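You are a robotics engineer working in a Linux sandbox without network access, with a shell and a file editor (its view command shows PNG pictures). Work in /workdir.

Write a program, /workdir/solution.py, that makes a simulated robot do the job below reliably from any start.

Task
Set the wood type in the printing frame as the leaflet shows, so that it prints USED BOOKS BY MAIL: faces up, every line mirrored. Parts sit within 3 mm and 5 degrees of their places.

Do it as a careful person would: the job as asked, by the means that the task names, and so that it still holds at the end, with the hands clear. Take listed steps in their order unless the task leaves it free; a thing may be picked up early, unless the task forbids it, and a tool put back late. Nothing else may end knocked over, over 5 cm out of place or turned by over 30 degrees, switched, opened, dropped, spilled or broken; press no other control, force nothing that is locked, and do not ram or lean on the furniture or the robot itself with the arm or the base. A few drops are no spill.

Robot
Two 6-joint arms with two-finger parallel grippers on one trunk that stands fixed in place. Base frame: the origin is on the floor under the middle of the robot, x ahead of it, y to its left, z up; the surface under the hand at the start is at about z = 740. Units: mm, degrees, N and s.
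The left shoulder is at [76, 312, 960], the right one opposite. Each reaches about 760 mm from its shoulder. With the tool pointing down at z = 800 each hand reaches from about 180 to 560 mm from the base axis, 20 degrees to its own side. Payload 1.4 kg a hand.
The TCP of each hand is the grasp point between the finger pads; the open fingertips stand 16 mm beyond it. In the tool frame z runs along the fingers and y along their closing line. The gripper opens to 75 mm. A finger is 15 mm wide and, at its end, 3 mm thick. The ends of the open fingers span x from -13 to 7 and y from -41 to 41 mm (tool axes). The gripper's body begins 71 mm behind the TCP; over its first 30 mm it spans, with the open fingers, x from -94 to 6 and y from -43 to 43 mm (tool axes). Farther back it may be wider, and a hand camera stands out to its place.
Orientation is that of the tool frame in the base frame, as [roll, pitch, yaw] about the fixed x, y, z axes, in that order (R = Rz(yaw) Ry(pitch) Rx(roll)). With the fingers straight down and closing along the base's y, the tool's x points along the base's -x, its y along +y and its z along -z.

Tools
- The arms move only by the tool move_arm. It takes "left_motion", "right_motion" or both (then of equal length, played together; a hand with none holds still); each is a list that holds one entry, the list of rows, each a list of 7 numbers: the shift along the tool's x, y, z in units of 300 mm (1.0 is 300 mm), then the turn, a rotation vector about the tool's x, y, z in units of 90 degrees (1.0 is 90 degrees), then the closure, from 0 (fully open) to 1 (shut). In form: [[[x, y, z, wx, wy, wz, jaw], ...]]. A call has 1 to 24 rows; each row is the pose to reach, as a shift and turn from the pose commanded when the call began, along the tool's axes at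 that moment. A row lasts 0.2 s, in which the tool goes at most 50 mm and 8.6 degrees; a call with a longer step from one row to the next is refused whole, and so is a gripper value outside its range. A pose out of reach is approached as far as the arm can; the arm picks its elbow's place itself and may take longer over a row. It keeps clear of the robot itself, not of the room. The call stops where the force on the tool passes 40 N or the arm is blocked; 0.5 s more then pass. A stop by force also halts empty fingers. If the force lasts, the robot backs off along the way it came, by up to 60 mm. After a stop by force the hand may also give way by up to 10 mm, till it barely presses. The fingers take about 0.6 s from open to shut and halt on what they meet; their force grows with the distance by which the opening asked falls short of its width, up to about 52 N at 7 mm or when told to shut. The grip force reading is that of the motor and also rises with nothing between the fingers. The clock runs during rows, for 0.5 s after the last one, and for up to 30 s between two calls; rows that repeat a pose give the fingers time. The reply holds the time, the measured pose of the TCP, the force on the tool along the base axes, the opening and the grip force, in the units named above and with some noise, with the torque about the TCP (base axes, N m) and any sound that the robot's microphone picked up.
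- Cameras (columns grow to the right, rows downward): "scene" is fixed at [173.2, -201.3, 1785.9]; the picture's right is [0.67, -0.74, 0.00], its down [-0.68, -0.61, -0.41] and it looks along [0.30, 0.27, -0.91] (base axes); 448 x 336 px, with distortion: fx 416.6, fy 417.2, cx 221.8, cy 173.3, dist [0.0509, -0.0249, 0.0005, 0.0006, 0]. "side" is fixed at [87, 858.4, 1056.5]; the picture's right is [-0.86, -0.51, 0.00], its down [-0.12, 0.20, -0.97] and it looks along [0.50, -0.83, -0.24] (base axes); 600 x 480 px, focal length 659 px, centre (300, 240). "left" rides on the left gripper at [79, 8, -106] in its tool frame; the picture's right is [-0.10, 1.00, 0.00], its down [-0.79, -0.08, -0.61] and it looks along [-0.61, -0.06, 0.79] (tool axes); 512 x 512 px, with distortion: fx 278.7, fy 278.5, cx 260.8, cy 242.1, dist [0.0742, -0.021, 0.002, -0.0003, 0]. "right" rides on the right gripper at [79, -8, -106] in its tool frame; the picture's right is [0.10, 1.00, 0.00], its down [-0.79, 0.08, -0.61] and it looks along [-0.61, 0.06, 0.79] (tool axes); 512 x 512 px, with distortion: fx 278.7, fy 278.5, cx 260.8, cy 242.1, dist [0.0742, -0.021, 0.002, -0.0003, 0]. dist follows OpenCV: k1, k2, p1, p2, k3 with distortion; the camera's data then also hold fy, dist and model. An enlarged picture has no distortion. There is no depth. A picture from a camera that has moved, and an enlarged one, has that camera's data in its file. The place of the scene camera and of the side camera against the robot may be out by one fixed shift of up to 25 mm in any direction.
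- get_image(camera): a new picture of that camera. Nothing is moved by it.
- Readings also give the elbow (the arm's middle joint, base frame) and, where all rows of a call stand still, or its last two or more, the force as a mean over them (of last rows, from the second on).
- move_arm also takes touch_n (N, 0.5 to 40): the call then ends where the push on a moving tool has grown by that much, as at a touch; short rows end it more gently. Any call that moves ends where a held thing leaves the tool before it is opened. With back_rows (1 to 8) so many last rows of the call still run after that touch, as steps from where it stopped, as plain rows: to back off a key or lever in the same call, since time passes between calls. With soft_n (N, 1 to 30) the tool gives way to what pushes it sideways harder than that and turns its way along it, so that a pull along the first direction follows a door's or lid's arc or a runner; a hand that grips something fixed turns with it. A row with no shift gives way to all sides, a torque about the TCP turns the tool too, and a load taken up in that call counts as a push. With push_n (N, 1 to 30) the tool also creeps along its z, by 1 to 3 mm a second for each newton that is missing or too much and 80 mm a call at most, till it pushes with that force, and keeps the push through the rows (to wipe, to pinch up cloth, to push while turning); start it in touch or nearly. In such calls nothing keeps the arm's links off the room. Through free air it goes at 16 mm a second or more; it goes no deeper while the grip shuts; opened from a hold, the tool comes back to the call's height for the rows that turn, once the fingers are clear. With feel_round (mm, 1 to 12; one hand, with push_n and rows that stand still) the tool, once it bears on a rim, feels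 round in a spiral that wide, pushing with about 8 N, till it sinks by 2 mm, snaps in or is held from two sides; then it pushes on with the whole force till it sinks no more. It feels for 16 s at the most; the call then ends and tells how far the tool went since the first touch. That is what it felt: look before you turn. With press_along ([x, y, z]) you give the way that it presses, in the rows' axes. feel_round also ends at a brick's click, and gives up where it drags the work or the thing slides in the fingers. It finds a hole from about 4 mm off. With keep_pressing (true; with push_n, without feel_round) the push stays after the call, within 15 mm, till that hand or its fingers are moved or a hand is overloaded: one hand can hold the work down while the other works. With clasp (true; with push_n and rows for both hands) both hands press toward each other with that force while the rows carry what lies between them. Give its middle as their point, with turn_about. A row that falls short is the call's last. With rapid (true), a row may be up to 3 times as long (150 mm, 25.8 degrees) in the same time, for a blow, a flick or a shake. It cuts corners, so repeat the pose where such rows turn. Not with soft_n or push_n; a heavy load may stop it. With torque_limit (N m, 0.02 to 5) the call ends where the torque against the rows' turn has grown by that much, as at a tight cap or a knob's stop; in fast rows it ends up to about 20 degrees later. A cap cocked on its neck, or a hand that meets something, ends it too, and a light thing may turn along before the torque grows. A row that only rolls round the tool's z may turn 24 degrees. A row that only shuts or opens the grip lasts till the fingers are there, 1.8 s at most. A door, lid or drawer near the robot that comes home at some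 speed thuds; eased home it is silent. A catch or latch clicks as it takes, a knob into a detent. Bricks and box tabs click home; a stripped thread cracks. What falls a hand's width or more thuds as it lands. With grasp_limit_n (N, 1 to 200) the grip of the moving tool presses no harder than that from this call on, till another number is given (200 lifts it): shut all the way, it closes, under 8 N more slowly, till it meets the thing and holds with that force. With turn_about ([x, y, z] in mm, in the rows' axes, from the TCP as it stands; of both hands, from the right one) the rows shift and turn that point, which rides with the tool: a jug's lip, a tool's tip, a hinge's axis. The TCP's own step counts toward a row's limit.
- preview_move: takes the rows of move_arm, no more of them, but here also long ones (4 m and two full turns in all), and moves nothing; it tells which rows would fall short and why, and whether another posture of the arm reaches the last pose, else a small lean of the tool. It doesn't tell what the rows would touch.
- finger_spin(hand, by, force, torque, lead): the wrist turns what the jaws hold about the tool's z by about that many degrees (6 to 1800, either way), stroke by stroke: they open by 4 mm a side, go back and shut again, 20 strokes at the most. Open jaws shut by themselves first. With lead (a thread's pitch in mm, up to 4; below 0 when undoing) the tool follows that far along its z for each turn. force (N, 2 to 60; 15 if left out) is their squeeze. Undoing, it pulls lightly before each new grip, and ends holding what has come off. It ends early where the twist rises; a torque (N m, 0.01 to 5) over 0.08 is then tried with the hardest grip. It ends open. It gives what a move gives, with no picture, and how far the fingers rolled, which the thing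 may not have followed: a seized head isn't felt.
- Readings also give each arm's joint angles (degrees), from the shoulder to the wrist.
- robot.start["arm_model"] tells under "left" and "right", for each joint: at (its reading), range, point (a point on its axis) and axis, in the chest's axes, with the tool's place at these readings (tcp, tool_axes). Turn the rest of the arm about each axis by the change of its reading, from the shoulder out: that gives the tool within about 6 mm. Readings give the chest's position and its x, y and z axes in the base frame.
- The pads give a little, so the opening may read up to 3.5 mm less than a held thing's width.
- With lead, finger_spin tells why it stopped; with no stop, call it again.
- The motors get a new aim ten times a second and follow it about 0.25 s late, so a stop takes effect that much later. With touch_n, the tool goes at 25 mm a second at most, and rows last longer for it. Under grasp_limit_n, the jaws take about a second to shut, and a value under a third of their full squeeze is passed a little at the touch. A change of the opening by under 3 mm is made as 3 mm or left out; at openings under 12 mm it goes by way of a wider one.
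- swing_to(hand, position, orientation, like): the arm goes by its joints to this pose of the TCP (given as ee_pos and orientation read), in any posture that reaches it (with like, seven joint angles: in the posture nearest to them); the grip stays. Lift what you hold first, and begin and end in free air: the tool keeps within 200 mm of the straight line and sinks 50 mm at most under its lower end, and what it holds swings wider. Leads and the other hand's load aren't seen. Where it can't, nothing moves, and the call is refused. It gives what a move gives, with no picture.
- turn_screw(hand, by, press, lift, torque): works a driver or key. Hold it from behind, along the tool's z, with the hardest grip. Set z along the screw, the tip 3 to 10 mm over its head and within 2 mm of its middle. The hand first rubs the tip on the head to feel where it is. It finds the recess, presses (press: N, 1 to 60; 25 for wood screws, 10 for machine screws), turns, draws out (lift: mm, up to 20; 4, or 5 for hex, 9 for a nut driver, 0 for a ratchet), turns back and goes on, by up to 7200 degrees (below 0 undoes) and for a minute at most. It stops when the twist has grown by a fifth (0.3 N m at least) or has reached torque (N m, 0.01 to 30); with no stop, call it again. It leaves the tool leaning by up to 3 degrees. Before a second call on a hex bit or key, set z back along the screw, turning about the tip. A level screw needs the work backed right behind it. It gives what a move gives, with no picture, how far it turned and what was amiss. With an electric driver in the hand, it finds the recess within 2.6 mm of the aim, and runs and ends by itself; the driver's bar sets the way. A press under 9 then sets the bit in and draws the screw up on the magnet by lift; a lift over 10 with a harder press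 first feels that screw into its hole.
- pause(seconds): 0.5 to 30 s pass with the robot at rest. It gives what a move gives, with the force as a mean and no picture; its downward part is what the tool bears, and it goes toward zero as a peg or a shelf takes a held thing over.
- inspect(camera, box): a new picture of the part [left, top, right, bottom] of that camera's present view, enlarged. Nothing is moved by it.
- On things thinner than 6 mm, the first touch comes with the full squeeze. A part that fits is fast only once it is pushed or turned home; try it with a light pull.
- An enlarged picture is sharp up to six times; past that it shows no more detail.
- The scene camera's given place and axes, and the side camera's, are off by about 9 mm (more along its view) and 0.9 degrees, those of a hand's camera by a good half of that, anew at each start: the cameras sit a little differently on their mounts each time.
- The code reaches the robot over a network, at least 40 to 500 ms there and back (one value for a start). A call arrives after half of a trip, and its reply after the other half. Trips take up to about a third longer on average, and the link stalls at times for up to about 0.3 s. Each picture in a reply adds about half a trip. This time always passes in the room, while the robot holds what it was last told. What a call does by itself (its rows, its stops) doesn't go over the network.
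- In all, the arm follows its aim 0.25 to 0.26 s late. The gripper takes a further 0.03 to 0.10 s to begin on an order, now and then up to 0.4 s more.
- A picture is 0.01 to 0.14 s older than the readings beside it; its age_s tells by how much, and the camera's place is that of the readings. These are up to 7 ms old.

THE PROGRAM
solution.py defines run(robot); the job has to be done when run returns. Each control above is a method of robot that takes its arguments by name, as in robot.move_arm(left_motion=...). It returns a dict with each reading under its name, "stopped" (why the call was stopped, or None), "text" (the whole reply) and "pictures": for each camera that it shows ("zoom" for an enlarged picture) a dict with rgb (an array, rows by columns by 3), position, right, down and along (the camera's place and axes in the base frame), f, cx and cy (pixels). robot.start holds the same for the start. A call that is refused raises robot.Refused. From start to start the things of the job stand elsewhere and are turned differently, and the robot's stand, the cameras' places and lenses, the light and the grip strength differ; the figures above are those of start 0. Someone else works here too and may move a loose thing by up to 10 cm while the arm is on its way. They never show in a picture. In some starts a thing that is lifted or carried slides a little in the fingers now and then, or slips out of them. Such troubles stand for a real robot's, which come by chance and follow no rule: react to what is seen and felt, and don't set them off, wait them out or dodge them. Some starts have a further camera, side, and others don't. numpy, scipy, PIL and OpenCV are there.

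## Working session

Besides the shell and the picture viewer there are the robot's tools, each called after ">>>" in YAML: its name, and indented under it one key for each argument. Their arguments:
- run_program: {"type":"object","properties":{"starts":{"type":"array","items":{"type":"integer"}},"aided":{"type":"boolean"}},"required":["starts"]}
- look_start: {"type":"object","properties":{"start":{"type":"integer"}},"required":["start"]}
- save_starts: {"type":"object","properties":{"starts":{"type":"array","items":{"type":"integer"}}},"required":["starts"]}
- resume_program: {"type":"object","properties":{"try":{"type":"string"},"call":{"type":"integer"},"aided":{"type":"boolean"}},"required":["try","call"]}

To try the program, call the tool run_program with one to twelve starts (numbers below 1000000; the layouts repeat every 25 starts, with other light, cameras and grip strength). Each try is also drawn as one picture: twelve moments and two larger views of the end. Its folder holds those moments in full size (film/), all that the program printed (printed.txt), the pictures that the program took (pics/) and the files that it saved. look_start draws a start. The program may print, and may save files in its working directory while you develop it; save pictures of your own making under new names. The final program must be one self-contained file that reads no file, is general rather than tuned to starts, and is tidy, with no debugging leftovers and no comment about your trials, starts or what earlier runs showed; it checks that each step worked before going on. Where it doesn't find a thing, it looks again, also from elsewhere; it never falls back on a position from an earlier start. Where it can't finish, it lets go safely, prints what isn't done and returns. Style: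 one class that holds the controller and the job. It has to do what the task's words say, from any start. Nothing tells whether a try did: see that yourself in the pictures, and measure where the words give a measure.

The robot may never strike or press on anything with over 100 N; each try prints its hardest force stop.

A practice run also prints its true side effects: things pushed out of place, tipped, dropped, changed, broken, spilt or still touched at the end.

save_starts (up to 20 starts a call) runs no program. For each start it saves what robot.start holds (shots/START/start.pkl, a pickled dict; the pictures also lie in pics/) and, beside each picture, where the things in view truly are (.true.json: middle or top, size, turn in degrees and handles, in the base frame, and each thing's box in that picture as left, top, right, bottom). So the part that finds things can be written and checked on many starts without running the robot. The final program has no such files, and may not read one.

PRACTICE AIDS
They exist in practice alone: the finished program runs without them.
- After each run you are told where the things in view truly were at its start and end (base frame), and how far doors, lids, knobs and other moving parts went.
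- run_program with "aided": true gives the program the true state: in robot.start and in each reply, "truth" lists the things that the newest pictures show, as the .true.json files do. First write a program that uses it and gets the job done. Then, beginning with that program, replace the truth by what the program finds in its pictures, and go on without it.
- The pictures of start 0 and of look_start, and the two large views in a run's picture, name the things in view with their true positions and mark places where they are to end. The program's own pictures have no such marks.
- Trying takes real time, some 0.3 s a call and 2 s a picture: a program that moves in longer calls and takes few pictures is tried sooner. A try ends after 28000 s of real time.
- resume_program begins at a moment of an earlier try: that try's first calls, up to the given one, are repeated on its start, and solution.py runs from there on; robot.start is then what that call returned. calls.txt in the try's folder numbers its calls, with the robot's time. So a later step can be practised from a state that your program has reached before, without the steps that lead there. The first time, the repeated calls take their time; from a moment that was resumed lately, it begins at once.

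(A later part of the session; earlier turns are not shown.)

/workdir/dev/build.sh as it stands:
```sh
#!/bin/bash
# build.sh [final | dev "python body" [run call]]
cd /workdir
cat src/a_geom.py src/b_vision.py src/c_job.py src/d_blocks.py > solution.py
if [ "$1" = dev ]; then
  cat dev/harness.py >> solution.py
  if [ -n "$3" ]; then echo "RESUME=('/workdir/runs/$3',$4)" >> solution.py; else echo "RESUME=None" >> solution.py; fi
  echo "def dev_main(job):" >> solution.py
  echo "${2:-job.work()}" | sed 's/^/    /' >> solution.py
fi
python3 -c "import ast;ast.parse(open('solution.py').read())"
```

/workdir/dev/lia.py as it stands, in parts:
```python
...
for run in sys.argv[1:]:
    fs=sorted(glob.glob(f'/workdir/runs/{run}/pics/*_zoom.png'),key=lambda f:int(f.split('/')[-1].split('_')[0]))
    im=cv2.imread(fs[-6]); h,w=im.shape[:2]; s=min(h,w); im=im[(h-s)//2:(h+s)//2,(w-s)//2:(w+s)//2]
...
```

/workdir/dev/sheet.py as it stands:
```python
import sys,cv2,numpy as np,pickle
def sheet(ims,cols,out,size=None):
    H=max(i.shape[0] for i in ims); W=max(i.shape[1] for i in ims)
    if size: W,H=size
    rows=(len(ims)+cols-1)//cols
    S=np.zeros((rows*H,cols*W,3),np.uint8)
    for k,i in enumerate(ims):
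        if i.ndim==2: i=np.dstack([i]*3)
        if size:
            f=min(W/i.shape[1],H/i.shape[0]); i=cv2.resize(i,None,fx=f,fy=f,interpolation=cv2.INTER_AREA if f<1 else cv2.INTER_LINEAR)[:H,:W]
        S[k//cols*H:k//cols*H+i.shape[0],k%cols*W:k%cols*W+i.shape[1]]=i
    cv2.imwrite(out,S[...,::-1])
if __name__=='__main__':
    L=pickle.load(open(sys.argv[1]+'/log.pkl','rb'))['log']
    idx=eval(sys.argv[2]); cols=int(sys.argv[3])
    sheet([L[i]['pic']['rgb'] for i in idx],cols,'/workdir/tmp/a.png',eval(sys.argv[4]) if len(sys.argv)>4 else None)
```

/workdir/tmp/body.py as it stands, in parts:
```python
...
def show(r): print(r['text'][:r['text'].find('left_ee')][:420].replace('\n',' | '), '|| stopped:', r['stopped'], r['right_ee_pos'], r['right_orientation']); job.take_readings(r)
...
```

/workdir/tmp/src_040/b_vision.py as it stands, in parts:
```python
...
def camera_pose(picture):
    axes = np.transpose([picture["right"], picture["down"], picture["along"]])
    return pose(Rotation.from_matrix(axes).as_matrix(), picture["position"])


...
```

View /workdir/tmp/show.png

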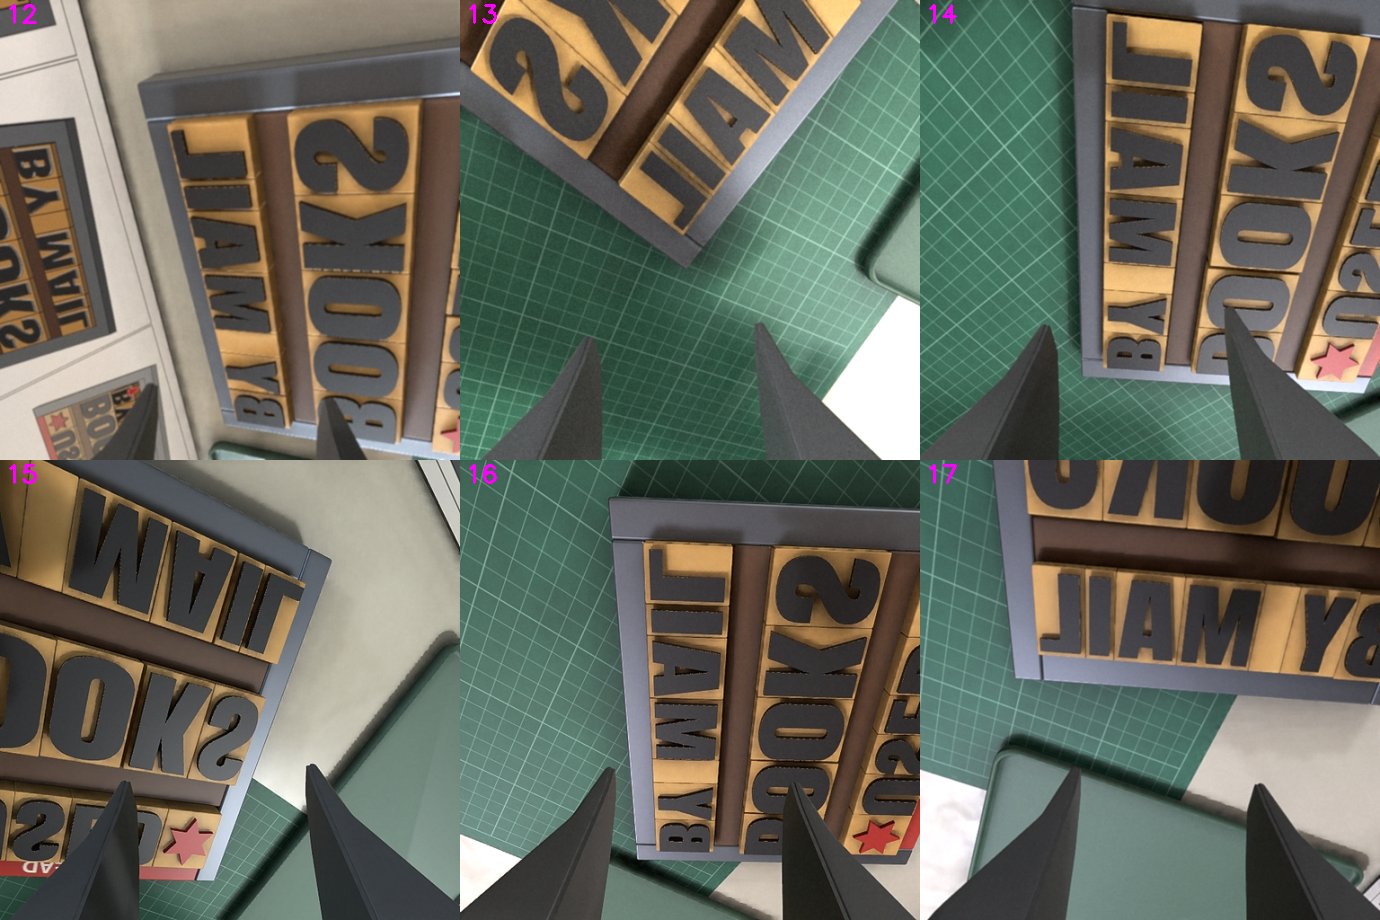

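>>> run_program:
  starts: [18,19,20,21,22,23,24]
  aided: false

```text
start 18: the program ran to its end; ended at 2336 s after 1135 calls; force stops 0; side effects: none; picture: runs/043_start18/film.png
truly, at the start (base frame, mm): printing frame middle [506.0, -63.0, 749.0], turned 13.0 degrees; star block middle [627.0, 227.0, 756.0], turned -86.0 degrees; letter u block middle [547.0, 223.0, 756.0], turned -88.0 degrees; letter s block middle [471.0, 148.0, 756.0], turned -88.0 degrees; letter e block middle [544.0, 295.0, 756.0], turned -85.0 degrees; letter d block middle [475.0, -360.0, 756.0], turned -89.0 degrees; star block middle [635.0, -288.0, 756.0], turned -89.0 degrees; large letter b block middle [464.0, 291.0, 756.0], turned -84.0 degrees; large letter o block middle [555.0, -288.0, 756.0], turned -94.0 degrees; large letter o block middle [551.0, 151.0, 756.0], turned -92.0 degrees; large letter k block middle [475.0, -432.0, 756.0], turned -86.0 degrees; large letter s block middle [624.0, 299.0, 756.0], turned -86.0 degrees; letter b block middle [468.0, 220.0, 756.0], turned -85.0 degrees; letter y block middle [475.0, -288.0, 756.0], turned -92.0 degrees; blank block middle [532.0, -359.0, 754.0], turned 23.0 degrees; letter m block middle [631.0, 155.0, 756.0], turned -90.0 degrees
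truly, at the end (base frame, mm): printing frame middle [491.0, -59.0, 749.0], turned 15.0 degrees; star block middle [412.0, -20.0, 758.0], turned -165.0 degrees; letter u block middle [511.0, 6.0, 758.0], turned 15.0 degrees; letter s block middle [485.0, -1.0, 758.0], turned 15.0 degrees; letter e block middle [464.0, -6.0, 758.0], turned 15.0 degrees; letter d block middle [440.0, -13.0, 758.0], turned 15.0 degrees; star block middle [539.0, 14.0, 758.0], turned -165.0 degrees; large letter b block middle [556.0, -43.0, 758.0], turned 15.0 degrees; large letter o block middle [523.0, -51.0, 758.0], turned -165.0 degrees; large letter o block middle [488.0, -60.0, 758.0], turned -165.0 degrees; large letter k block middle [455.0, -69.0, 758.0], turned 15.0 degrees; large letter s block middle [425.0, -77.0, 758.0], turned 15.0 degrees; letter b block middle [573.0, -98.0, 758.0], turned 15.0 degrees; letter y block middle [548.0, -105.0, 758.0], turned 15.0 degrees; blank block middle [528.0, -110.0, 756.0], turned 15.0 degrees; letter m block middle [505.0, -116.0, 758.0], turned 15.0 degrees
Taking stock again: the right arm stopped: stopped in row 5 (right hand): the held thing left the tool; the commanded pose is now the measured one.
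Taking stock again: the large B block is no longer where it lay.
Taking stock again: the large B block is no longer where it lay.
Taking stock again: the right arm stopped: stopped in row 21 (right hand): the held thing left the tool; the commanded pose is now the measured one.
Taking stock again: the right arm stopped: stopped in row 3 (right hand): the arm was blocked; the commanded pose is now the measured one.
The type is set, and the frame stands 16 mm from where it stood.

start 19: the program ran to its end; ended at 1736 s after 897 calls; force stops 0; side effects: none; picture: runs/043_start19/film.png
truly, at the start (base frame, mm): printing frame middle [510.0, -2.0, 749.0], turned -18.0 degrees; star block middle [635.0, 270.0, 756.0], turned -89.0 degrees; letter u block middle [555.0, 270.0, 756.0], turned -91.0 degrees; letter s block middle [475.0, 198.0, 756.0], turned -90.0 degrees; letter e block middle [555.0, 342.0, 756.0], turned -88.0 degrees; letter d block middle [475.0, -310.0, 756.0], turned -89.0 degrees; star block middle [635.0, -238.0, 756.0], turned -89.0 degrees; large letter b block middle [475.0, 342.0, 756.0], turned -87.0 degrees; large letter o block middle [555.0, -238.0, 756.0], turned -94.0 degrees; large letter o block middle [555.0, 198.0, 756.0], turned -95.0 degrees; large letter k block middle [475.0, -382.0, 756.0], turned -86.0 degrees; large letter s block middle [635.0, 342.0, 756.0], turned -89.0 degrees; letter b block middle [475.0, 270.0, 756.0], turned -87.0 degrees; letter y block middle [475.0, -238.0, 756.0], turned -92.0 degrees; blank block middle [561.0, -323.0, 754.0], turned -56.0 degrees; letter m block middle [635.0, 198.0, 756.0], turned -93.0 degrees
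truly, at the end (base frame, mm): printing frame middle [502.0, -7.0, 749.0], turned -19.0 degrees; star block middle [458.0, 70.0, 758.0], turned -19.0 degrees; letter u block middle [554.0, 36.0, 758.0], turned -19.0 degrees; letter s block middle [530.0, 45.0, 758.0], turned -19.0 degrees; letter e block middle [509.0, 52.0, 758.0], turned -19.0 degrees; letter d block middle [486.0, 60.0, 758.0], turned -19.0 degrees; star block middle [583.0, 27.0, 758.0], turned -19.0 degrees; large letter b block middle [565.0, -29.0, 758.0], turned -19.0 degrees; large letter o block middle [499.0, -6.0, 758.0], turned -19.0 degrees; large letter o block middle [533.0, -18.0, 758.0], turned -19.0 degrees; large letter k block middle [467.0, 5.0, 758.0], turned -19.0 degrees; large letter s block middle [437.0, 15.0, 758.0], turned -19.0 degrees; letter b block middle [547.0, -86.0, 758.0], turned -19.0 degrees; letter y block middle [523.0, -77.0, 758.0], turned -19.0 degrees; blank block middle [504.0, -70.0, 756.0], turned -19.0 degrees; letter m block middle [481.0, -62.0, 758.0], turned -19.0 degrees
Taking stock again: the views of the frame do not agree.
Taking stock again: the star block is no longer where it lay.
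The type is set, and the frame stands 10 mm from where it stood.

start 20: the program ran to its end; ended at 1947 s after 901 calls; force stops 1, the hardest at 42 N; side effects: none; picture: runs/043_start20/film.png
truly, at the start (base frame, mm): printing frame middle [553.0, -50.0, 749.0], turned 30.0 degrees; star block middle [626.0, 224.0, 756.0], turned -88.0 degrees; letter u block middle [543.0, 200.0, 756.0], turned -180.0 degrees; letter s block middle [468.0, 149.0, 756.0], turned -89.0 degrees; letter e block middle [545.0, 294.0, 756.0], turned -86.0 degrees; letter d block middle [475.0, -360.0, 756.0], turned -89.0 degrees; star block middle [635.0, -288.0, 756.0], turned -89.0 degrees; large letter b block middle [465.0, 292.0, 756.0], turned -85.0 degrees; large letter o block middle [555.0, -288.0, 756.0], turned -94.0 degrees; large letter o block middle [548.0, 150.0, 756.0], turned -93.0 degrees; large letter k block middle [475.0, -432.0, 756.0], turned -86.0 degrees; large letter s block middle [625.0, 296.0, 756.0], turned -88.0 degrees; letter b block middle [466.0, 220.0, 756.0], turned -86.0 degrees; letter y block middle [475.0, -288.0, 756.0], turned -92.0 degrees; blank block middle [518.0, -360.0, 754.0], turned 171.0 degrees; letter m block middle [628.0, 152.0, 756.0], turned -92.0 degrees
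truly, at the end (base frame, mm): printing frame middle [481.0, -42.0, 749.0], turned 31.0 degrees; star block middle [507.0, 42.0, 758.0], turned -149.0 degrees; letter u block middle [481.0, 27.0, 758.0], turned 31.0 degrees; letter s block middle [459.0, 14.0, 758.0], turned 31.0 degrees; letter e block middle [439.0, 2.0, 758.0], turned 31.0 degrees; letter d block middle [419.0, -10.0, 758.0], turned 31.0 degrees; star block middle [393.0, -25.0, 758.0], turned -149.0 degrees; large letter b block middle [538.0, -8.0, 758.0], turned 31.0 degrees; large letter o block middle [509.0, -25.0, 758.0], turned -149.0 degrees; large letter o block middle [478.0, -43.0, 758.0], turned -149.0 degrees; large letter k block middle [448.0, -60.0, 758.0], turned 31.0 degrees; large letter s block middle [422.0, -76.0, 758.0], turned 31.0 degrees; letter b block middle [570.0, -57.0, 758.0], turned 30.0 degrees; letter y block middle [548.0, -70.0, 758.0], turned 31.0 degrees; blank block middle [530.0, -81.0, 756.0], turned -149.0 degrees; letter m block middle [509.0, -93.0, 758.0], turned 31.0 degrees
Taking stock again: the frame is no longer where it stood.
Taking stock again: the right arm stopped: stopped in row 2 (right hand): the force on the tool passed its limit at 42 N (the readings are from after the stop); the commanded pose is now the measured one.
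The type is set, and the frame stands 7 mm from where it stood.

start 21: the program ran to its end; ended at 2043 s after 944 calls; force stops 0; side effects: none; picture: runs/043_start21/film.png
truly, at the start (base frame, mm): printing frame middle [540.0, -45.0, 749.0], turned 13.0 degrees; star block middle [635.0, 270.0, 756.0], turned -89.0 degrees; letter u block middle [529.0, 293.0, 756.0], turned -102.0 degrees; letter s block middle [475.0, 198.0, 756.0], turned -90.0 degrees; letter e block middle [555.0, 342.0, 756.0], turned -88.0 degrees; letter d block middle [475.0, -310.0, 756.0], turned -89.0 degrees; star block middle [635.0, -238.0, 756.0], turned -89.0 degrees; large letter b block middle [475.0, 342.0, 756.0], turned -87.0 degrees; large letter o block middle [555.0, -238.0, 756.0], turned -94.0 degrees; large letter o block middle [555.0, 198.0, 756.0], turned -95.0 degrees; large letter k block middle [475.0, -382.0, 756.0], turned -86.0 degrees; large letter s block middle [635.0, 342.0, 756.0], turned -89.0 degrees; letter b block middle [475.0, 270.0, 756.0], turned -87.0 degrees; letter y block middle [475.0, -238.0, 756.0], turned -92.0 degrees; blank block middle [555.0, -310.0, 754.0], turned -89.0 degrees; letter m block middle [635.0, 198.0, 756.0], turned -93.0 degrees
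truly, at the end (base frame, mm): printing frame middle [374.0, -43.0, 749.0], turned 14.0 degrees; star block middle [295.0, -3.0, 758.0], turned -166.0 degrees; letter u block middle [394.0, 22.0, 758.0], turned 14.0 degrees; letter s block middle [369.0, 16.0, 758.0], turned 14.0 degrees; letter e block middle [347.0, 10.0, 758.0], turned 14.0 degrees; letter d block middle [324.0, 4.0, 758.0], turned 14.0 degrees; star block middle [424.0, 30.0, 758.0], turned -166.0 degrees; large letter b block middle [438.0, -27.0, 758.0], turned 15.0 degrees; large letter o block middle [371.0, -44.0, 758.0], turned -166.0 degrees; large letter o block middle [405.0, -35.0, 758.0], turned -166.0 degrees; large letter k block middle [338.0, -53.0, 758.0], turned 14.0 degrees; large letter s block middle [308.0, -60.0, 758.0], turned 14.0 degrees; letter b block middle [475.0, 270.0, 756.0], turned -87.0 degrees; letter y block middle [475.0, -238.0, 756.0], turned -92.0 degrees; blank block middle [555.0, -310.0, 754.0], turned -89.0 degrees; letter m block middle [635.0, 198.0, 756.0], turned -93.0 degrees
Taking stock again: the I block is not seen to sit in its slot.
Taking stock again: the I block is not seen to sit in its slot.
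Taking stock again: the I block cannot be gripped.
Taking stock again: the I block cannot be gripped.
Taking stock again: the I block cannot be gripped.
Taking stock again: the I block cannot be gripped.
Taking stock again: the I block cannot be gripped.
Taking stock again: the I block cannot be gripped.
Not set: I, A, M, blank, Y, B
The frame is not back in its place.

start 22: the program ran to its end; ended at 1431 s after 757 calls; force stops 0; side effects: none; picture: runs/043_start22/film.png
truly, at the start (base frame, mm): printing frame middle [537.0, -45.0, 749.0], turned -75.0 degrees; star block middle [635.0, 270.0, 756.0], turned -89.0 degrees; letter u block middle [526.0, 283.0, 756.0], turned -93.0 degrees; letter s block middle [475.0, 198.0, 756.0], turned -90.0 degrees; letter e block middle [555.0, 342.0, 756.0], turned -88.0 degrees; letter d block middle [475.0, -310.0, 756.0], turned -89.0 degrees; star block middle [635.0, -238.0, 756.0], turned -89.0 degrees; large letter b block middle [475.0, 342.0, 756.0], turned -87.0 degrees; large letter o block middle [555.0, -238.0, 756.0], turned -94.0 degrees; large letter o block middle [555.0, 198.0, 756.0], turned -95.0 degrees; large letter k block middle [475.0, -382.0, 756.0], turned -86.0 degrees; large letter s block middle [635.0, 342.0, 756.0], turned -89.0 degrees; letter b block middle [475.0, 270.0, 756.0], turned -87.0 degrees; letter y block middle [475.0, -238.0, 756.0], turned -92.0 degrees; blank block middle [555.0, -310.0, 754.0], turned -89.0 degrees; letter m block middle [635.0, 198.0, 756.0], turned -93.0 degrees
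truly, at the end (base frame, mm): printing frame middle [534.0, -41.0, 749.0], turned -75.0 degrees; star block middle [573.0, 39.0, 758.0], turned -75.0 degrees; letter u block middle [600.0, -60.0, 758.0], turned -75.0 degrees; letter s block middle [593.0, -35.0, 758.0], turned -75.0 degrees; letter e block middle [587.0, -13.0, 758.0], turned -75.0 degrees; letter d block middle [581.0, 10.0, 758.0], turned -75.0 degrees; star block middle [608.0, -89.0, 758.0], turned -75.0 degrees; large letter b block middle [551.0, -104.0, 758.0], turned -75.0 degrees; large letter o block middle [533.0, -38.0, 758.0], turned -75.0 degrees; large letter o block middle [542.0, -72.0, 758.0], turned -75.0 degrees; large letter k block middle [524.0, -5.0, 758.0], turned -75.0 degrees; large letter s block middle [516.0, 25.0, 758.0], turned -75.0 degrees; letter b block middle [496.0, -124.0, 758.0], turned -75.0 degrees; letter y block middle [489.0, -100.0, 758.0], turned -75.0 degrees; blank block middle [484.0, -80.0, 756.0], turned -75.0 degrees; letter m block middle [478.0, -56.0, 758.0], turned -75.0 degrees
The type is set, and the frame stands 5 mm from where it stood.

start 23: the program ran to its end; ended at 1433 s after 759 calls; force stops 0; side effects: none; picture: runs/043_start23/film.png
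truly, at the start (base frame, mm): printing frame middle [524.0, 39.0, 749.0], turned -11.0 degrees; star block middle [632.0, 370.0, 756.0], turned -88.0 degrees; letter u block middle [578.0, 380.0, 756.0], turned 31.0 degrees; letter s block middle [473.0, 296.0, 756.0], turned -90.0 degrees; letter e block middle [551.0, 441.0, 756.0], turned -87.0 degrees; letter d block middle [475.0, -210.0, 756.0], turned -89.0 degrees; star block middle [635.0, -138.0, 756.0], turned -89.0 degrees; large letter b block middle [471.0, 440.0, 756.0], turned -86.0 degrees; large letter o block middle [555.0, -138.0, 756.0], turned -94.0 degrees; large letter o block middle [553.0, 297.0, 756.0], turned -94.0 degrees; large letter k block middle [475.0, -282.0, 756.0], turned -86.0 degrees; large letter s block middle [631.0, 442.0, 756.0], turned -88.0 degrees; letter b block middle [472.0, 368.0, 756.0], turned -86.0 degrees; letter y block middle [475.0, -138.0, 756.0], turned -92.0 degrees; blank block middle [555.0, -210.0, 754.0], turned -89.0 degrees; letter m block middle [633.0, 299.0, 756.0], turned -92.0 degrees
truly, at the end (base frame, mm): printing frame middle [521.0, 36.0, 749.0], turned -12.0 degrees; star block middle [468.0, 107.0, 758.0], turned -12.0 degrees; letter u block middle [568.0, 86.0, 758.0], turned -12.0 degrees; letter s block middle [542.0, 92.0, 758.0], turned -12.0 degrees; letter e block middle [520.0, 96.0, 758.0], turned -12.0 degrees; letter d block middle [497.0, 101.0, 758.0], turned -12.0 degrees; star block middle [597.0, 81.0, 758.0], turned -12.0 degrees; large letter b block middle [587.0, 23.0, 758.0], turned -12.0 degrees; large letter o block middle [554.0, 30.0, 758.0], turned -12.0 degrees; large letter o block middle [518.0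, 37.0, 758.0], turned -12.0 degrees; large letter k block middle [485.0, 44.0, 758.0], turned -12.0 degrees; large letter s block middle [454.0, 50.0, 758.0], turned -12.0 degrees; letter b block middle [576.0, -36.0, 758.0], turned -12.0 degrees; letter y block middle [552.0, -30.0, 758.0], turned -12.0 degrees; blank block middle [531.0, -25.0, 756.0], turned -12.0 degrees; letter m block middle [508.0, -21.0, 758.0], turned -12.0 degrees
The type is set, and the frame stands 6 mm from where it stood.

start 24: the program ran to its end; ended at 4767 s after 2216 calls; force stops 0; side effects: none; picture: runs/043_start24/film.png
truly, at the start (base frame, mm): printing frame middle [574.0, 7.0, 749.0], turned 85.0 degrees; star block middle [635.0, 270.0, 756.0], turned -89.0 degrees; letter u block middle [555.0, 270.0, 756.0], turned -91.0 degrees; letter s block middle [475.0, 198.0, 756.0], turned -90.0 degrees; letter e block middle [555.0, 342.0, 756.0], turned -88.0 degrees; letter d block middle [475.0, -310.0, 756.0], turned -88.0 degrees; star block middle [635.0, -238.0, 756.0], turned -89.0 degrees; large letter b block middle [475.0, 342.0, 756.0], turned -87.0 degrees; large letter o block middle [555.0, -238.0, 756.0], turned -94.0 degrees; large letter o block middle [555.0, 198.0, 756.0], turned -95.0 degrees; large letter k block middle [475.0, -382.0, 756.0], turned -86.0 degrees; large letter s block middle [635.0, 342.0, 756.0], turned -89.0 degrees; letter b block middle [475.0, 270.0, 756.0], turned -87.0 degrees; letter y block middle [475.0, -238.0, 756.0], turned -92.0 degrees; blank block middle [555.0, -310.0, 754.0], turned -89.0 degrees; letter m block middle [635.0, 198.0, 756.0], turned -93.0 degrees
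truly, at the end (base frame, mm): printing frame middle [377.0, 9.0, 749.0], turned 84.0 degrees; star block middle [325.0, 81.0, 758.0], turned -95.0 degrees; letter u block middle [322.0, 51.0, 758.0], turned 85.0 degrees; letter s block middle [319.0, 25.0, 758.0], turned 85.0 degrees; letter e block middle [317.0, 1.0, 758.0], turned 84.0 degrees; letter d block middle [315.0, -23.0, 758.0], turned 84.0 degrees; star block middle [312.0, -52.0, 758.0], turned -95.0 degrees; large letter b block middle [383.0, 75.0, 758.0], turned 85.0 degrees; large letter o block middle [377.0, 6.0, 758.0], turned -95.0 degrees; large letter o block middle [380.0, 40.0, 758.0], turned -95.0 degrees; large letter k block middle [373.0, -28.0, 758.0], turned 85.0 degrees; large letter s block middle [371.0, -59.0, 758.0], turned 84.0 degrees; letter b block middle [475.0, 270.0, 756.0], turned -87.0 degrees; letter y block middle [475.0, -238.0, 756.0], turned -92.0 degrees; blank block middle [555.0, -310.0, 754.0], turned -89.0 degrees; letter m block middle [635.0, 198.0, 756.0], turned -93.0 degrees
Taking stock again: the I block is not seen to sit in its slot.
Taking stock again: the right arm stopped: stopped in row 5 (right hand): the held thing left the tool; the commanded pose is now the measured one.
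Taking stock again: the I block is no longer where it lay.
Taking stock again: the I block cannot be gripped.
Taking stock again: the I block cannot be gripped.
Taking stock again: the I block cannot be gripped.
Taking stock again: the I block cannot be gripped.
Taking stock again: the I block cannot be gripped.
Not set: I, A, M, blank, Y, B
The frame is not back in its place.
```

```bash
cd /workdir && cp -r src tmp/src_043 && cp solution.py tmp/solution_043.py; for s in 21 24; do ls runs/043_start$s/pics/*_zoom.png | wc -l; done; cat dev/lib.py | head -60
```

```text
315
598
import sys,time,pickle,glob; sys.path.insert(0,'/workdir/dev')
for f in ('a_geom','b_vision'): exec(open(f'/workdir/src/{f}.py').read())
from sheet import sheet
np.set_printoptions(precision=2,suppress=True,linewidth=200)
def overlay(view, bodies, S=1.5, others=(), held=False):
    im=cv2.resize(np.clip(view.rgb*(.6+.4*view.free[...,None]),0,255).astype(np.uint8),None,fx=S,fy=S,interpolation=cv2.INTER_CUBIC)
    for b in bodies:
        if b is None: continue
        e=visible_edges(view,b,[o for o in [*others,*bodies] if o is not b and o is not None],True)
        for u in project(view,apply(b.T,e.points)):
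            cv2.circle(im,tuple(np.round(((u+.5)*S-.5)*16).astype(int).tolist()),14,(0,255,0),-1,shift=4)
    return im
def readT(r,h): return pose(Rotation.from_euler('xyz', r[h + '_orientation'], degrees=True).as_matrix(), r[h + '_ee_pos'])
SH={}
for y,d,ls,ws in LINES:
    for l,w in zip(ls,ws): SH[l,d]=block_shape(l,w,d)
def loadview(run,n):
    d=pickle.load(open(f'/workdir/runs/{run}/v/{n}.pkl','rb'))
    d['rgb']=(cv2.imdecode(d['rgb'],1)*d.get('gain',1)).astype(np.float32); d['free']=cv2.imdecode(d['free'],0).astype(np.float32)
    return NS(**d)
def loadck(run,n=None):
    if n is None: n=max(int(f.split('_')[-1][:-4]) for f in glob.glob(f'/workdir/runs/{run}/ck_*.pkl'))
    import gzip; fn=f'/workdir/runs/{run}/ck_{n}.pkl'
    return NS(**pickle.load((gzip.open if open(fn,'rb').read(1)==b'\x1f' else open)(fn,'rb')))
FR=frame_shape()
def shape_of(l,d): return FR if l is None else SH[l,d]

def found_overlay(view,b,others,S=2,held=True):
    im=cv2.resize(np.clip(view.rgb*1.3,0,255).astype(np.uint8),None,fx=S,fy=S,interpolation=cv2.INTER_CUBIC)
    e=visible_edges(view,b,others,held); uv=project(view,apply(b.T,e.points)); way,w,plain=find_edges(view,uv,e,2)
    scale=view.f/norm(b.T[:3,3]-view.T[:3,3])
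    for u,wa,ww,p in zip(uv,way,w,plain):
        col=(0,0,255) if p else (0,255,0) if abs(wa)<max(1,.35*scale) and ww>.25 else (255,255,0) if ww>.25 else (255,0,0)
        cv2.circle(im,tuple(np.round(((u+.5)*S-.5)*16).astype(int).tolist()),24,col,-1,shift=4)
    return im
```

View /workdir/runs/043_start21/film.png

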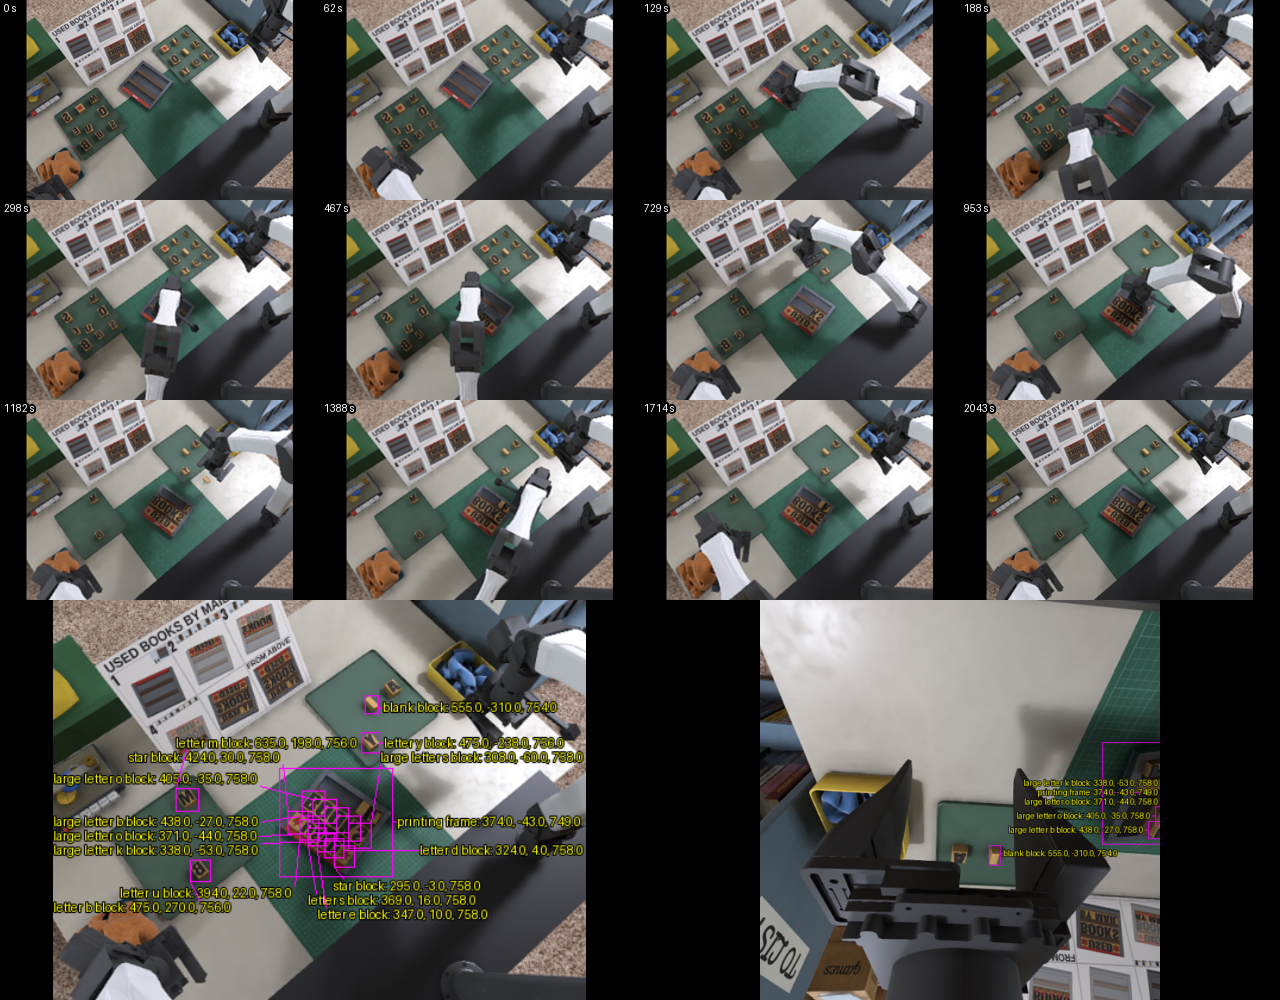

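```bash
cd /workdir && cat > dev/zooms.py <<'EOF'
# zooms.py RUN t0 t1 [step] : montage of the program's own pictures between two robot times
import sys,glob,cv2,os,json,numpy as np
run,t0,t1=sys.argv[1],float(sys.argv[2]),float(sys.argv[3]); step=int(sys.argv[4]) if len(sys.argv)>4 else 1
S=int(os.environ.get('S',230)); W=1400//S
fs=sorted(glob.glob(f'/workdir/runs/{run}/pics/*_zoom.png'),key=lambda f:int(f.split('/')[-1].split('_')[0]))
calls=[l.split() for l in open(f'/workdir/runs/{run}/calls.txt') if 'inspect' in l]
assert len(calls)==len(fs),(len(calls),len(fs))
ims=[]
for f,c in list(zip(fs,calls)):
    if t0<=float(c[1])<=t1:
        if os.environ.get('HAND') and json.load(open(f[:-3]+'json'))['position'][2]>1500: continue
        im=cv2.imread(f); h,w=im.shape[:2]; s=int(min(h,w)*float(os.environ.get('CROP',1))); im=im[(h-s)//2:(h+s)//2,(w-s)//2:(w+s)//2]
        im=cv2.resize(np.clip(im*1.3,0,255).astype(np.uint8),(S,S),interpolation=cv2.INTER_AREA); cv2.putText(im,f'{c[0]} {float(c[1]):.0f}s',(3,16),0,.55,(255,0,255),2); ims.append(im)
ims=ims[::step][:W*W]; print(len(ims))
while len(ims)%W: ims.append(ims[0]*0)
cv2.imwrite('/workdir/tmp/show.png',np.vstack([np.hstack(ims[i:i+W]) for i in range(0,len(ims),W)]))
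EOF
HAND=1 python3 dev/zooms.py 043_start21 940 1420
```

```text
36
```

View /workdir/tmp/show.png

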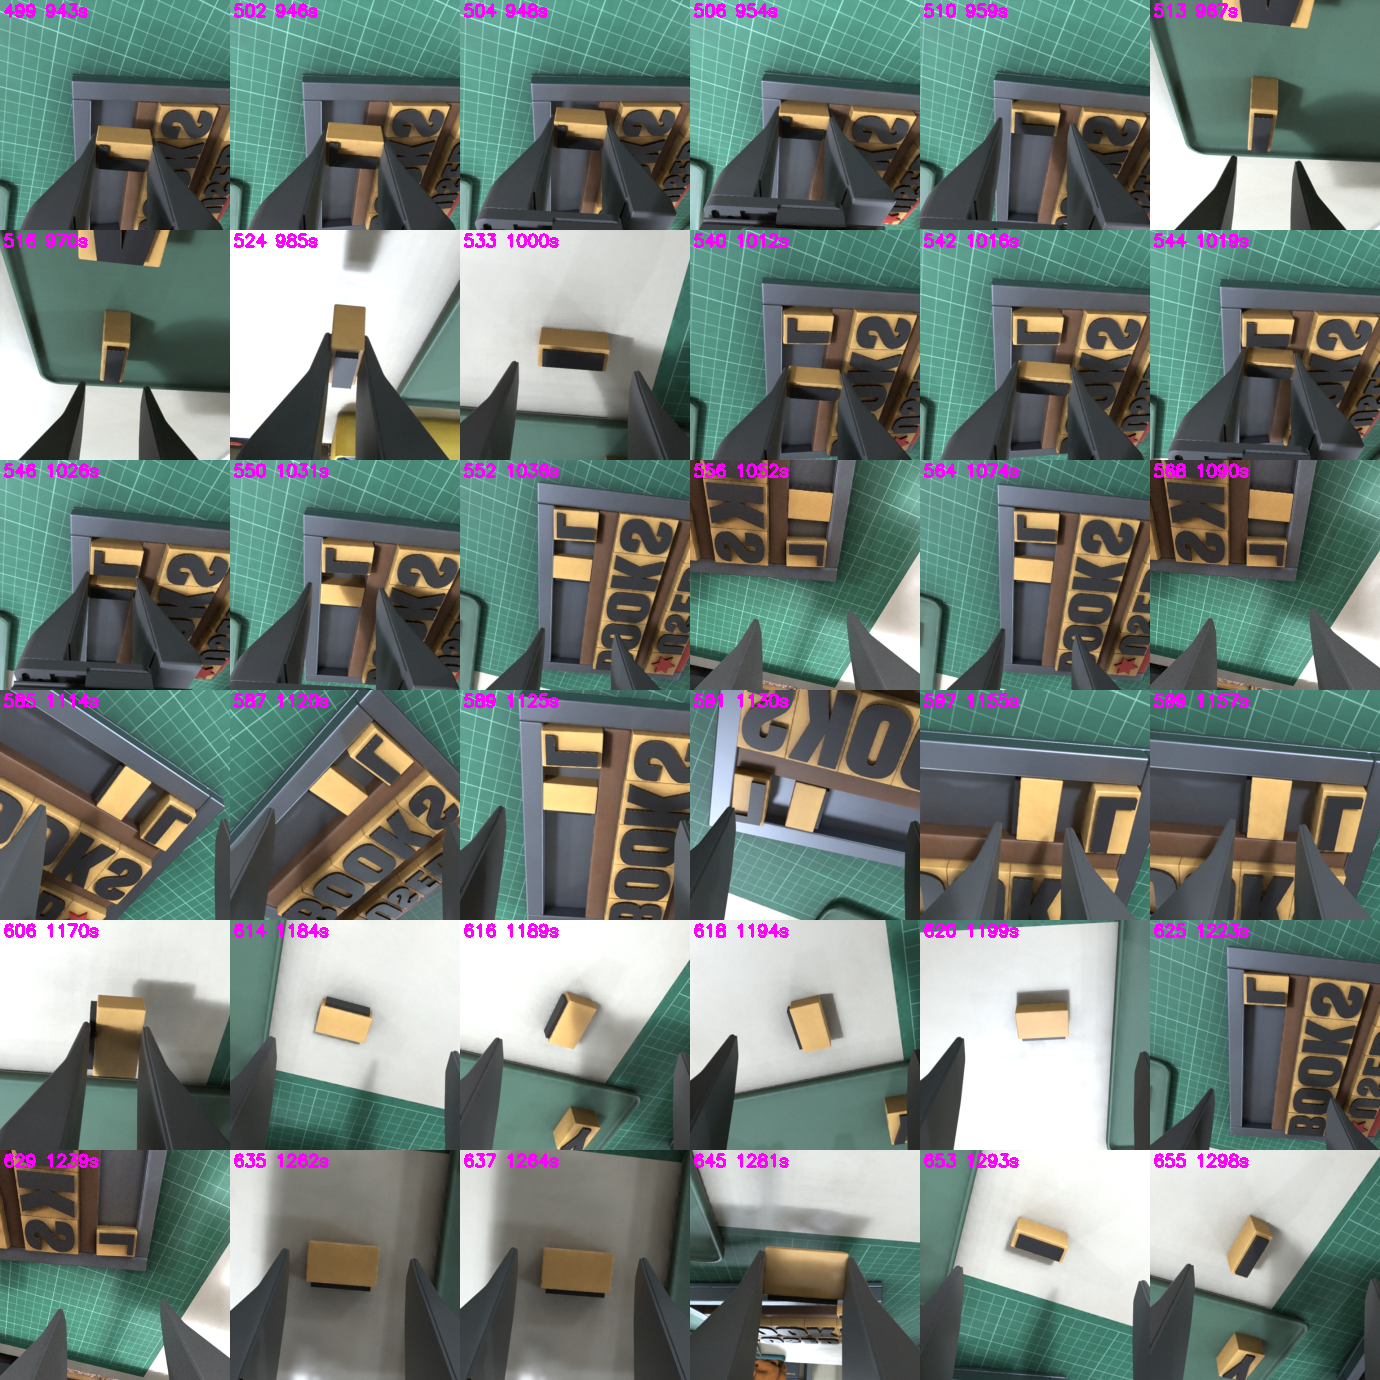

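```bash
cd /workdir && HAND=1 CROP=.6 python3 dev/zooms.py 043_start21 1310 1460; cp tmp/show.png tmp/show1.png; grep -c inspect runs/043_start24/calls.txt; S=200 HAND=1 CROP=.7 python3 dev/zooms.py 043_start24 1040 1500
```

```text
13
598
43
```

View /workdir/tmp/show1.png

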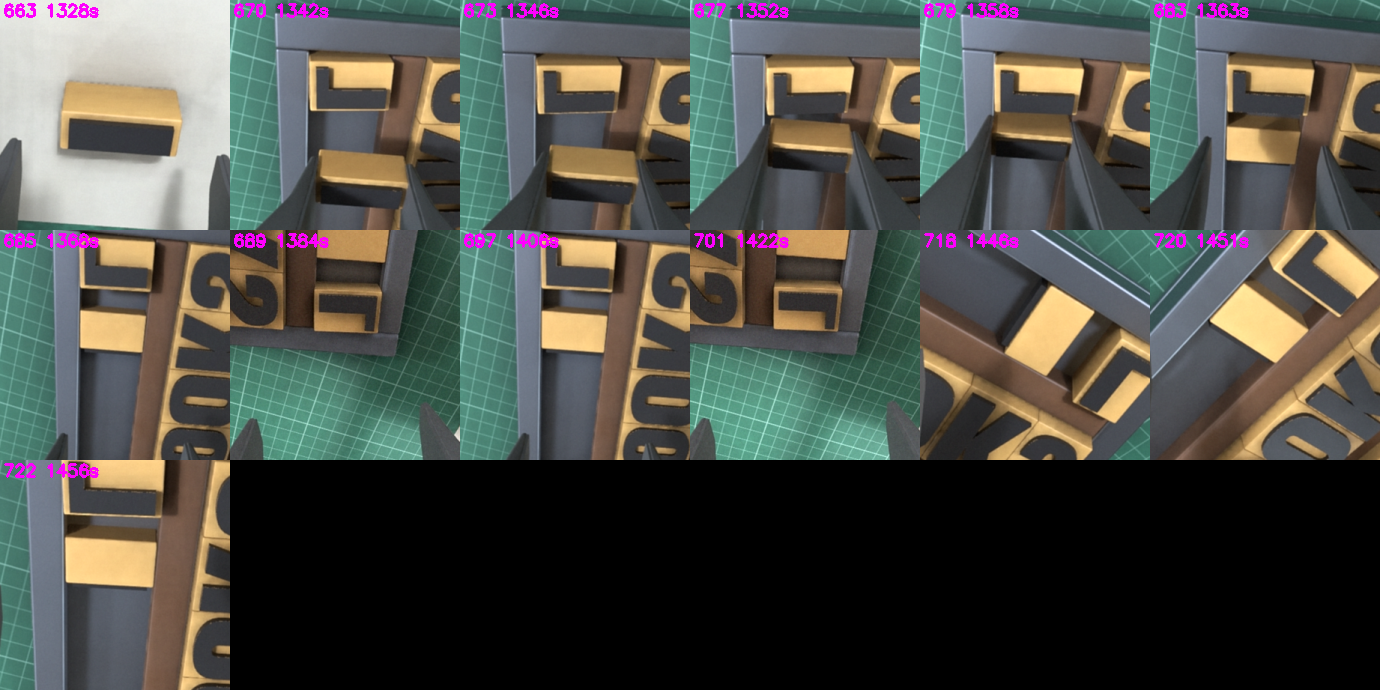

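View /workdir/tmp/show.png

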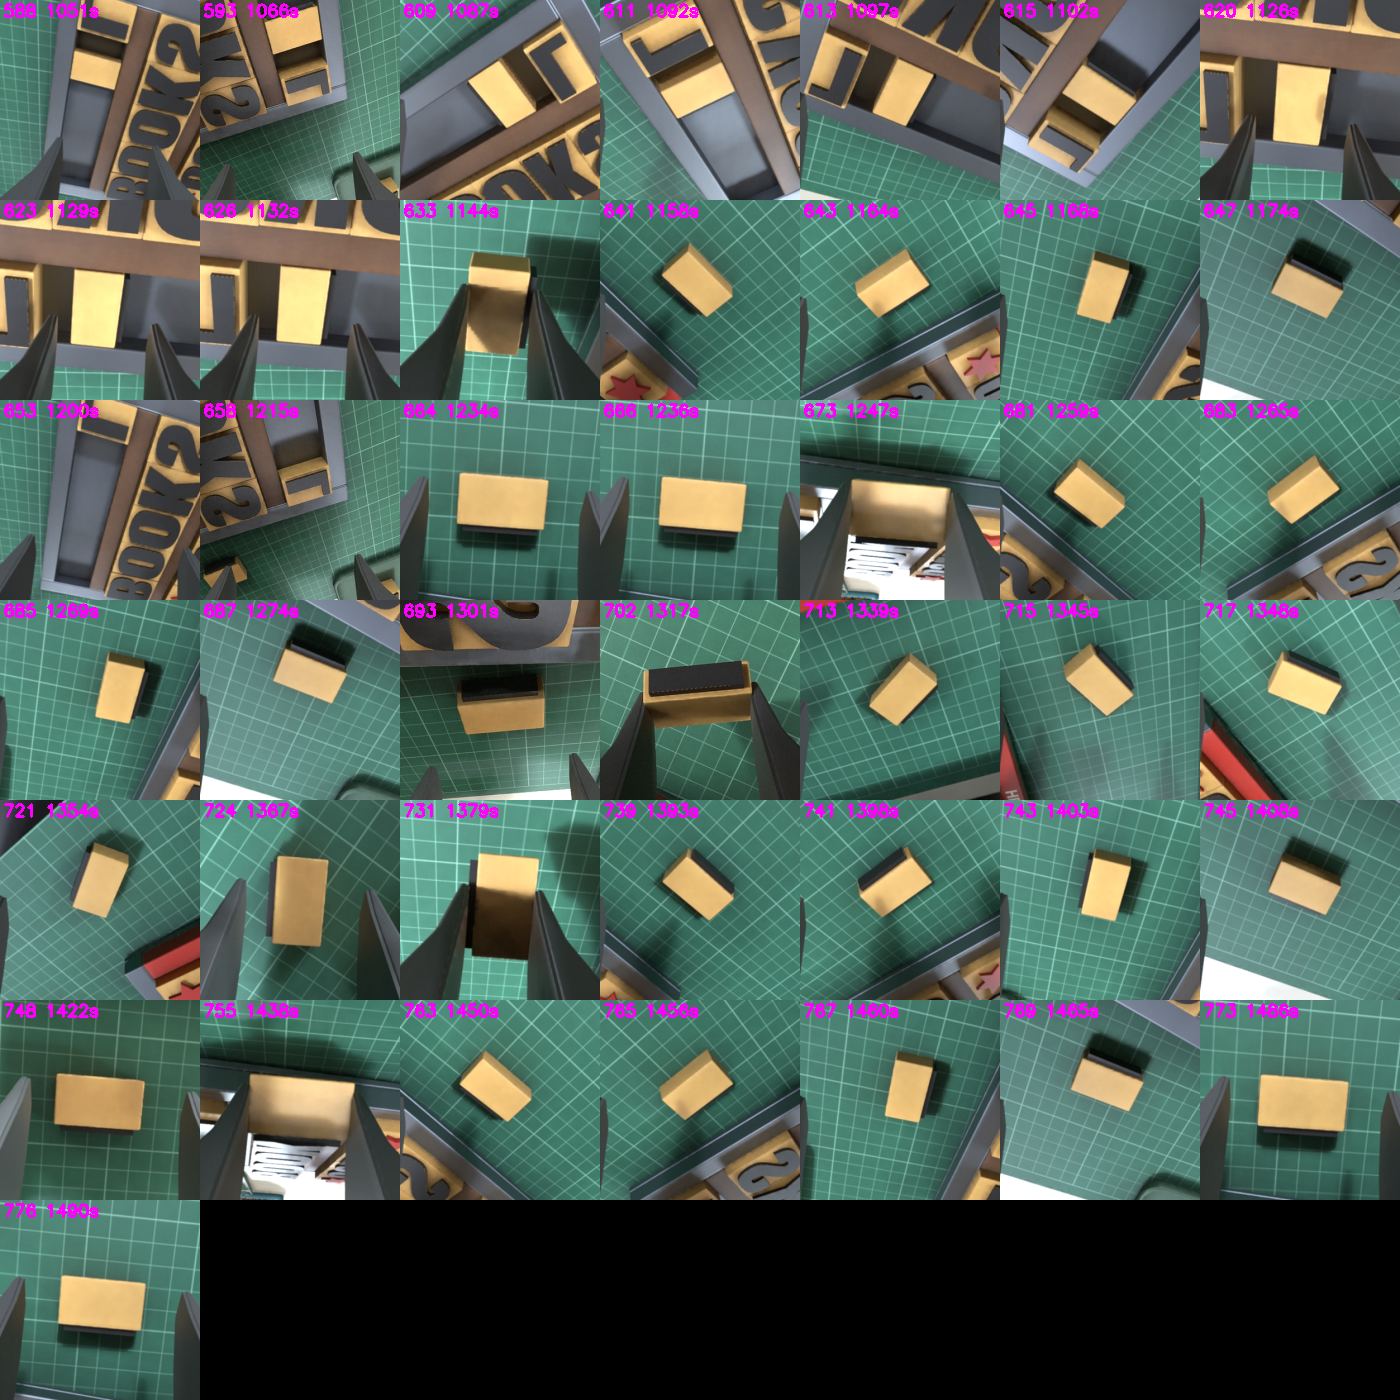

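```bash
cd /workdir && dev/build.sh dev 'class Done(BaseException): pass
_rel = Typesetter.release
def rel(self, arm, slack):
    if arm.block.shape.letter == "I" and slack < 5:
        self.see_held(arm, self.slots[12])
        self.grip(arm, arm.width + 2 * slack); arm.block = None
        log("opened at", short(self.hand(arm))); self.see_row(arm, self.slots[12])
        self.rise(arm); self.see_row(arm, self.slots[12]); raise Done()
    _rel(self, arm, slack)
Typesetter.release = rel
try: job.work()
except Done: print("done")'
```

```text
(no output)
```

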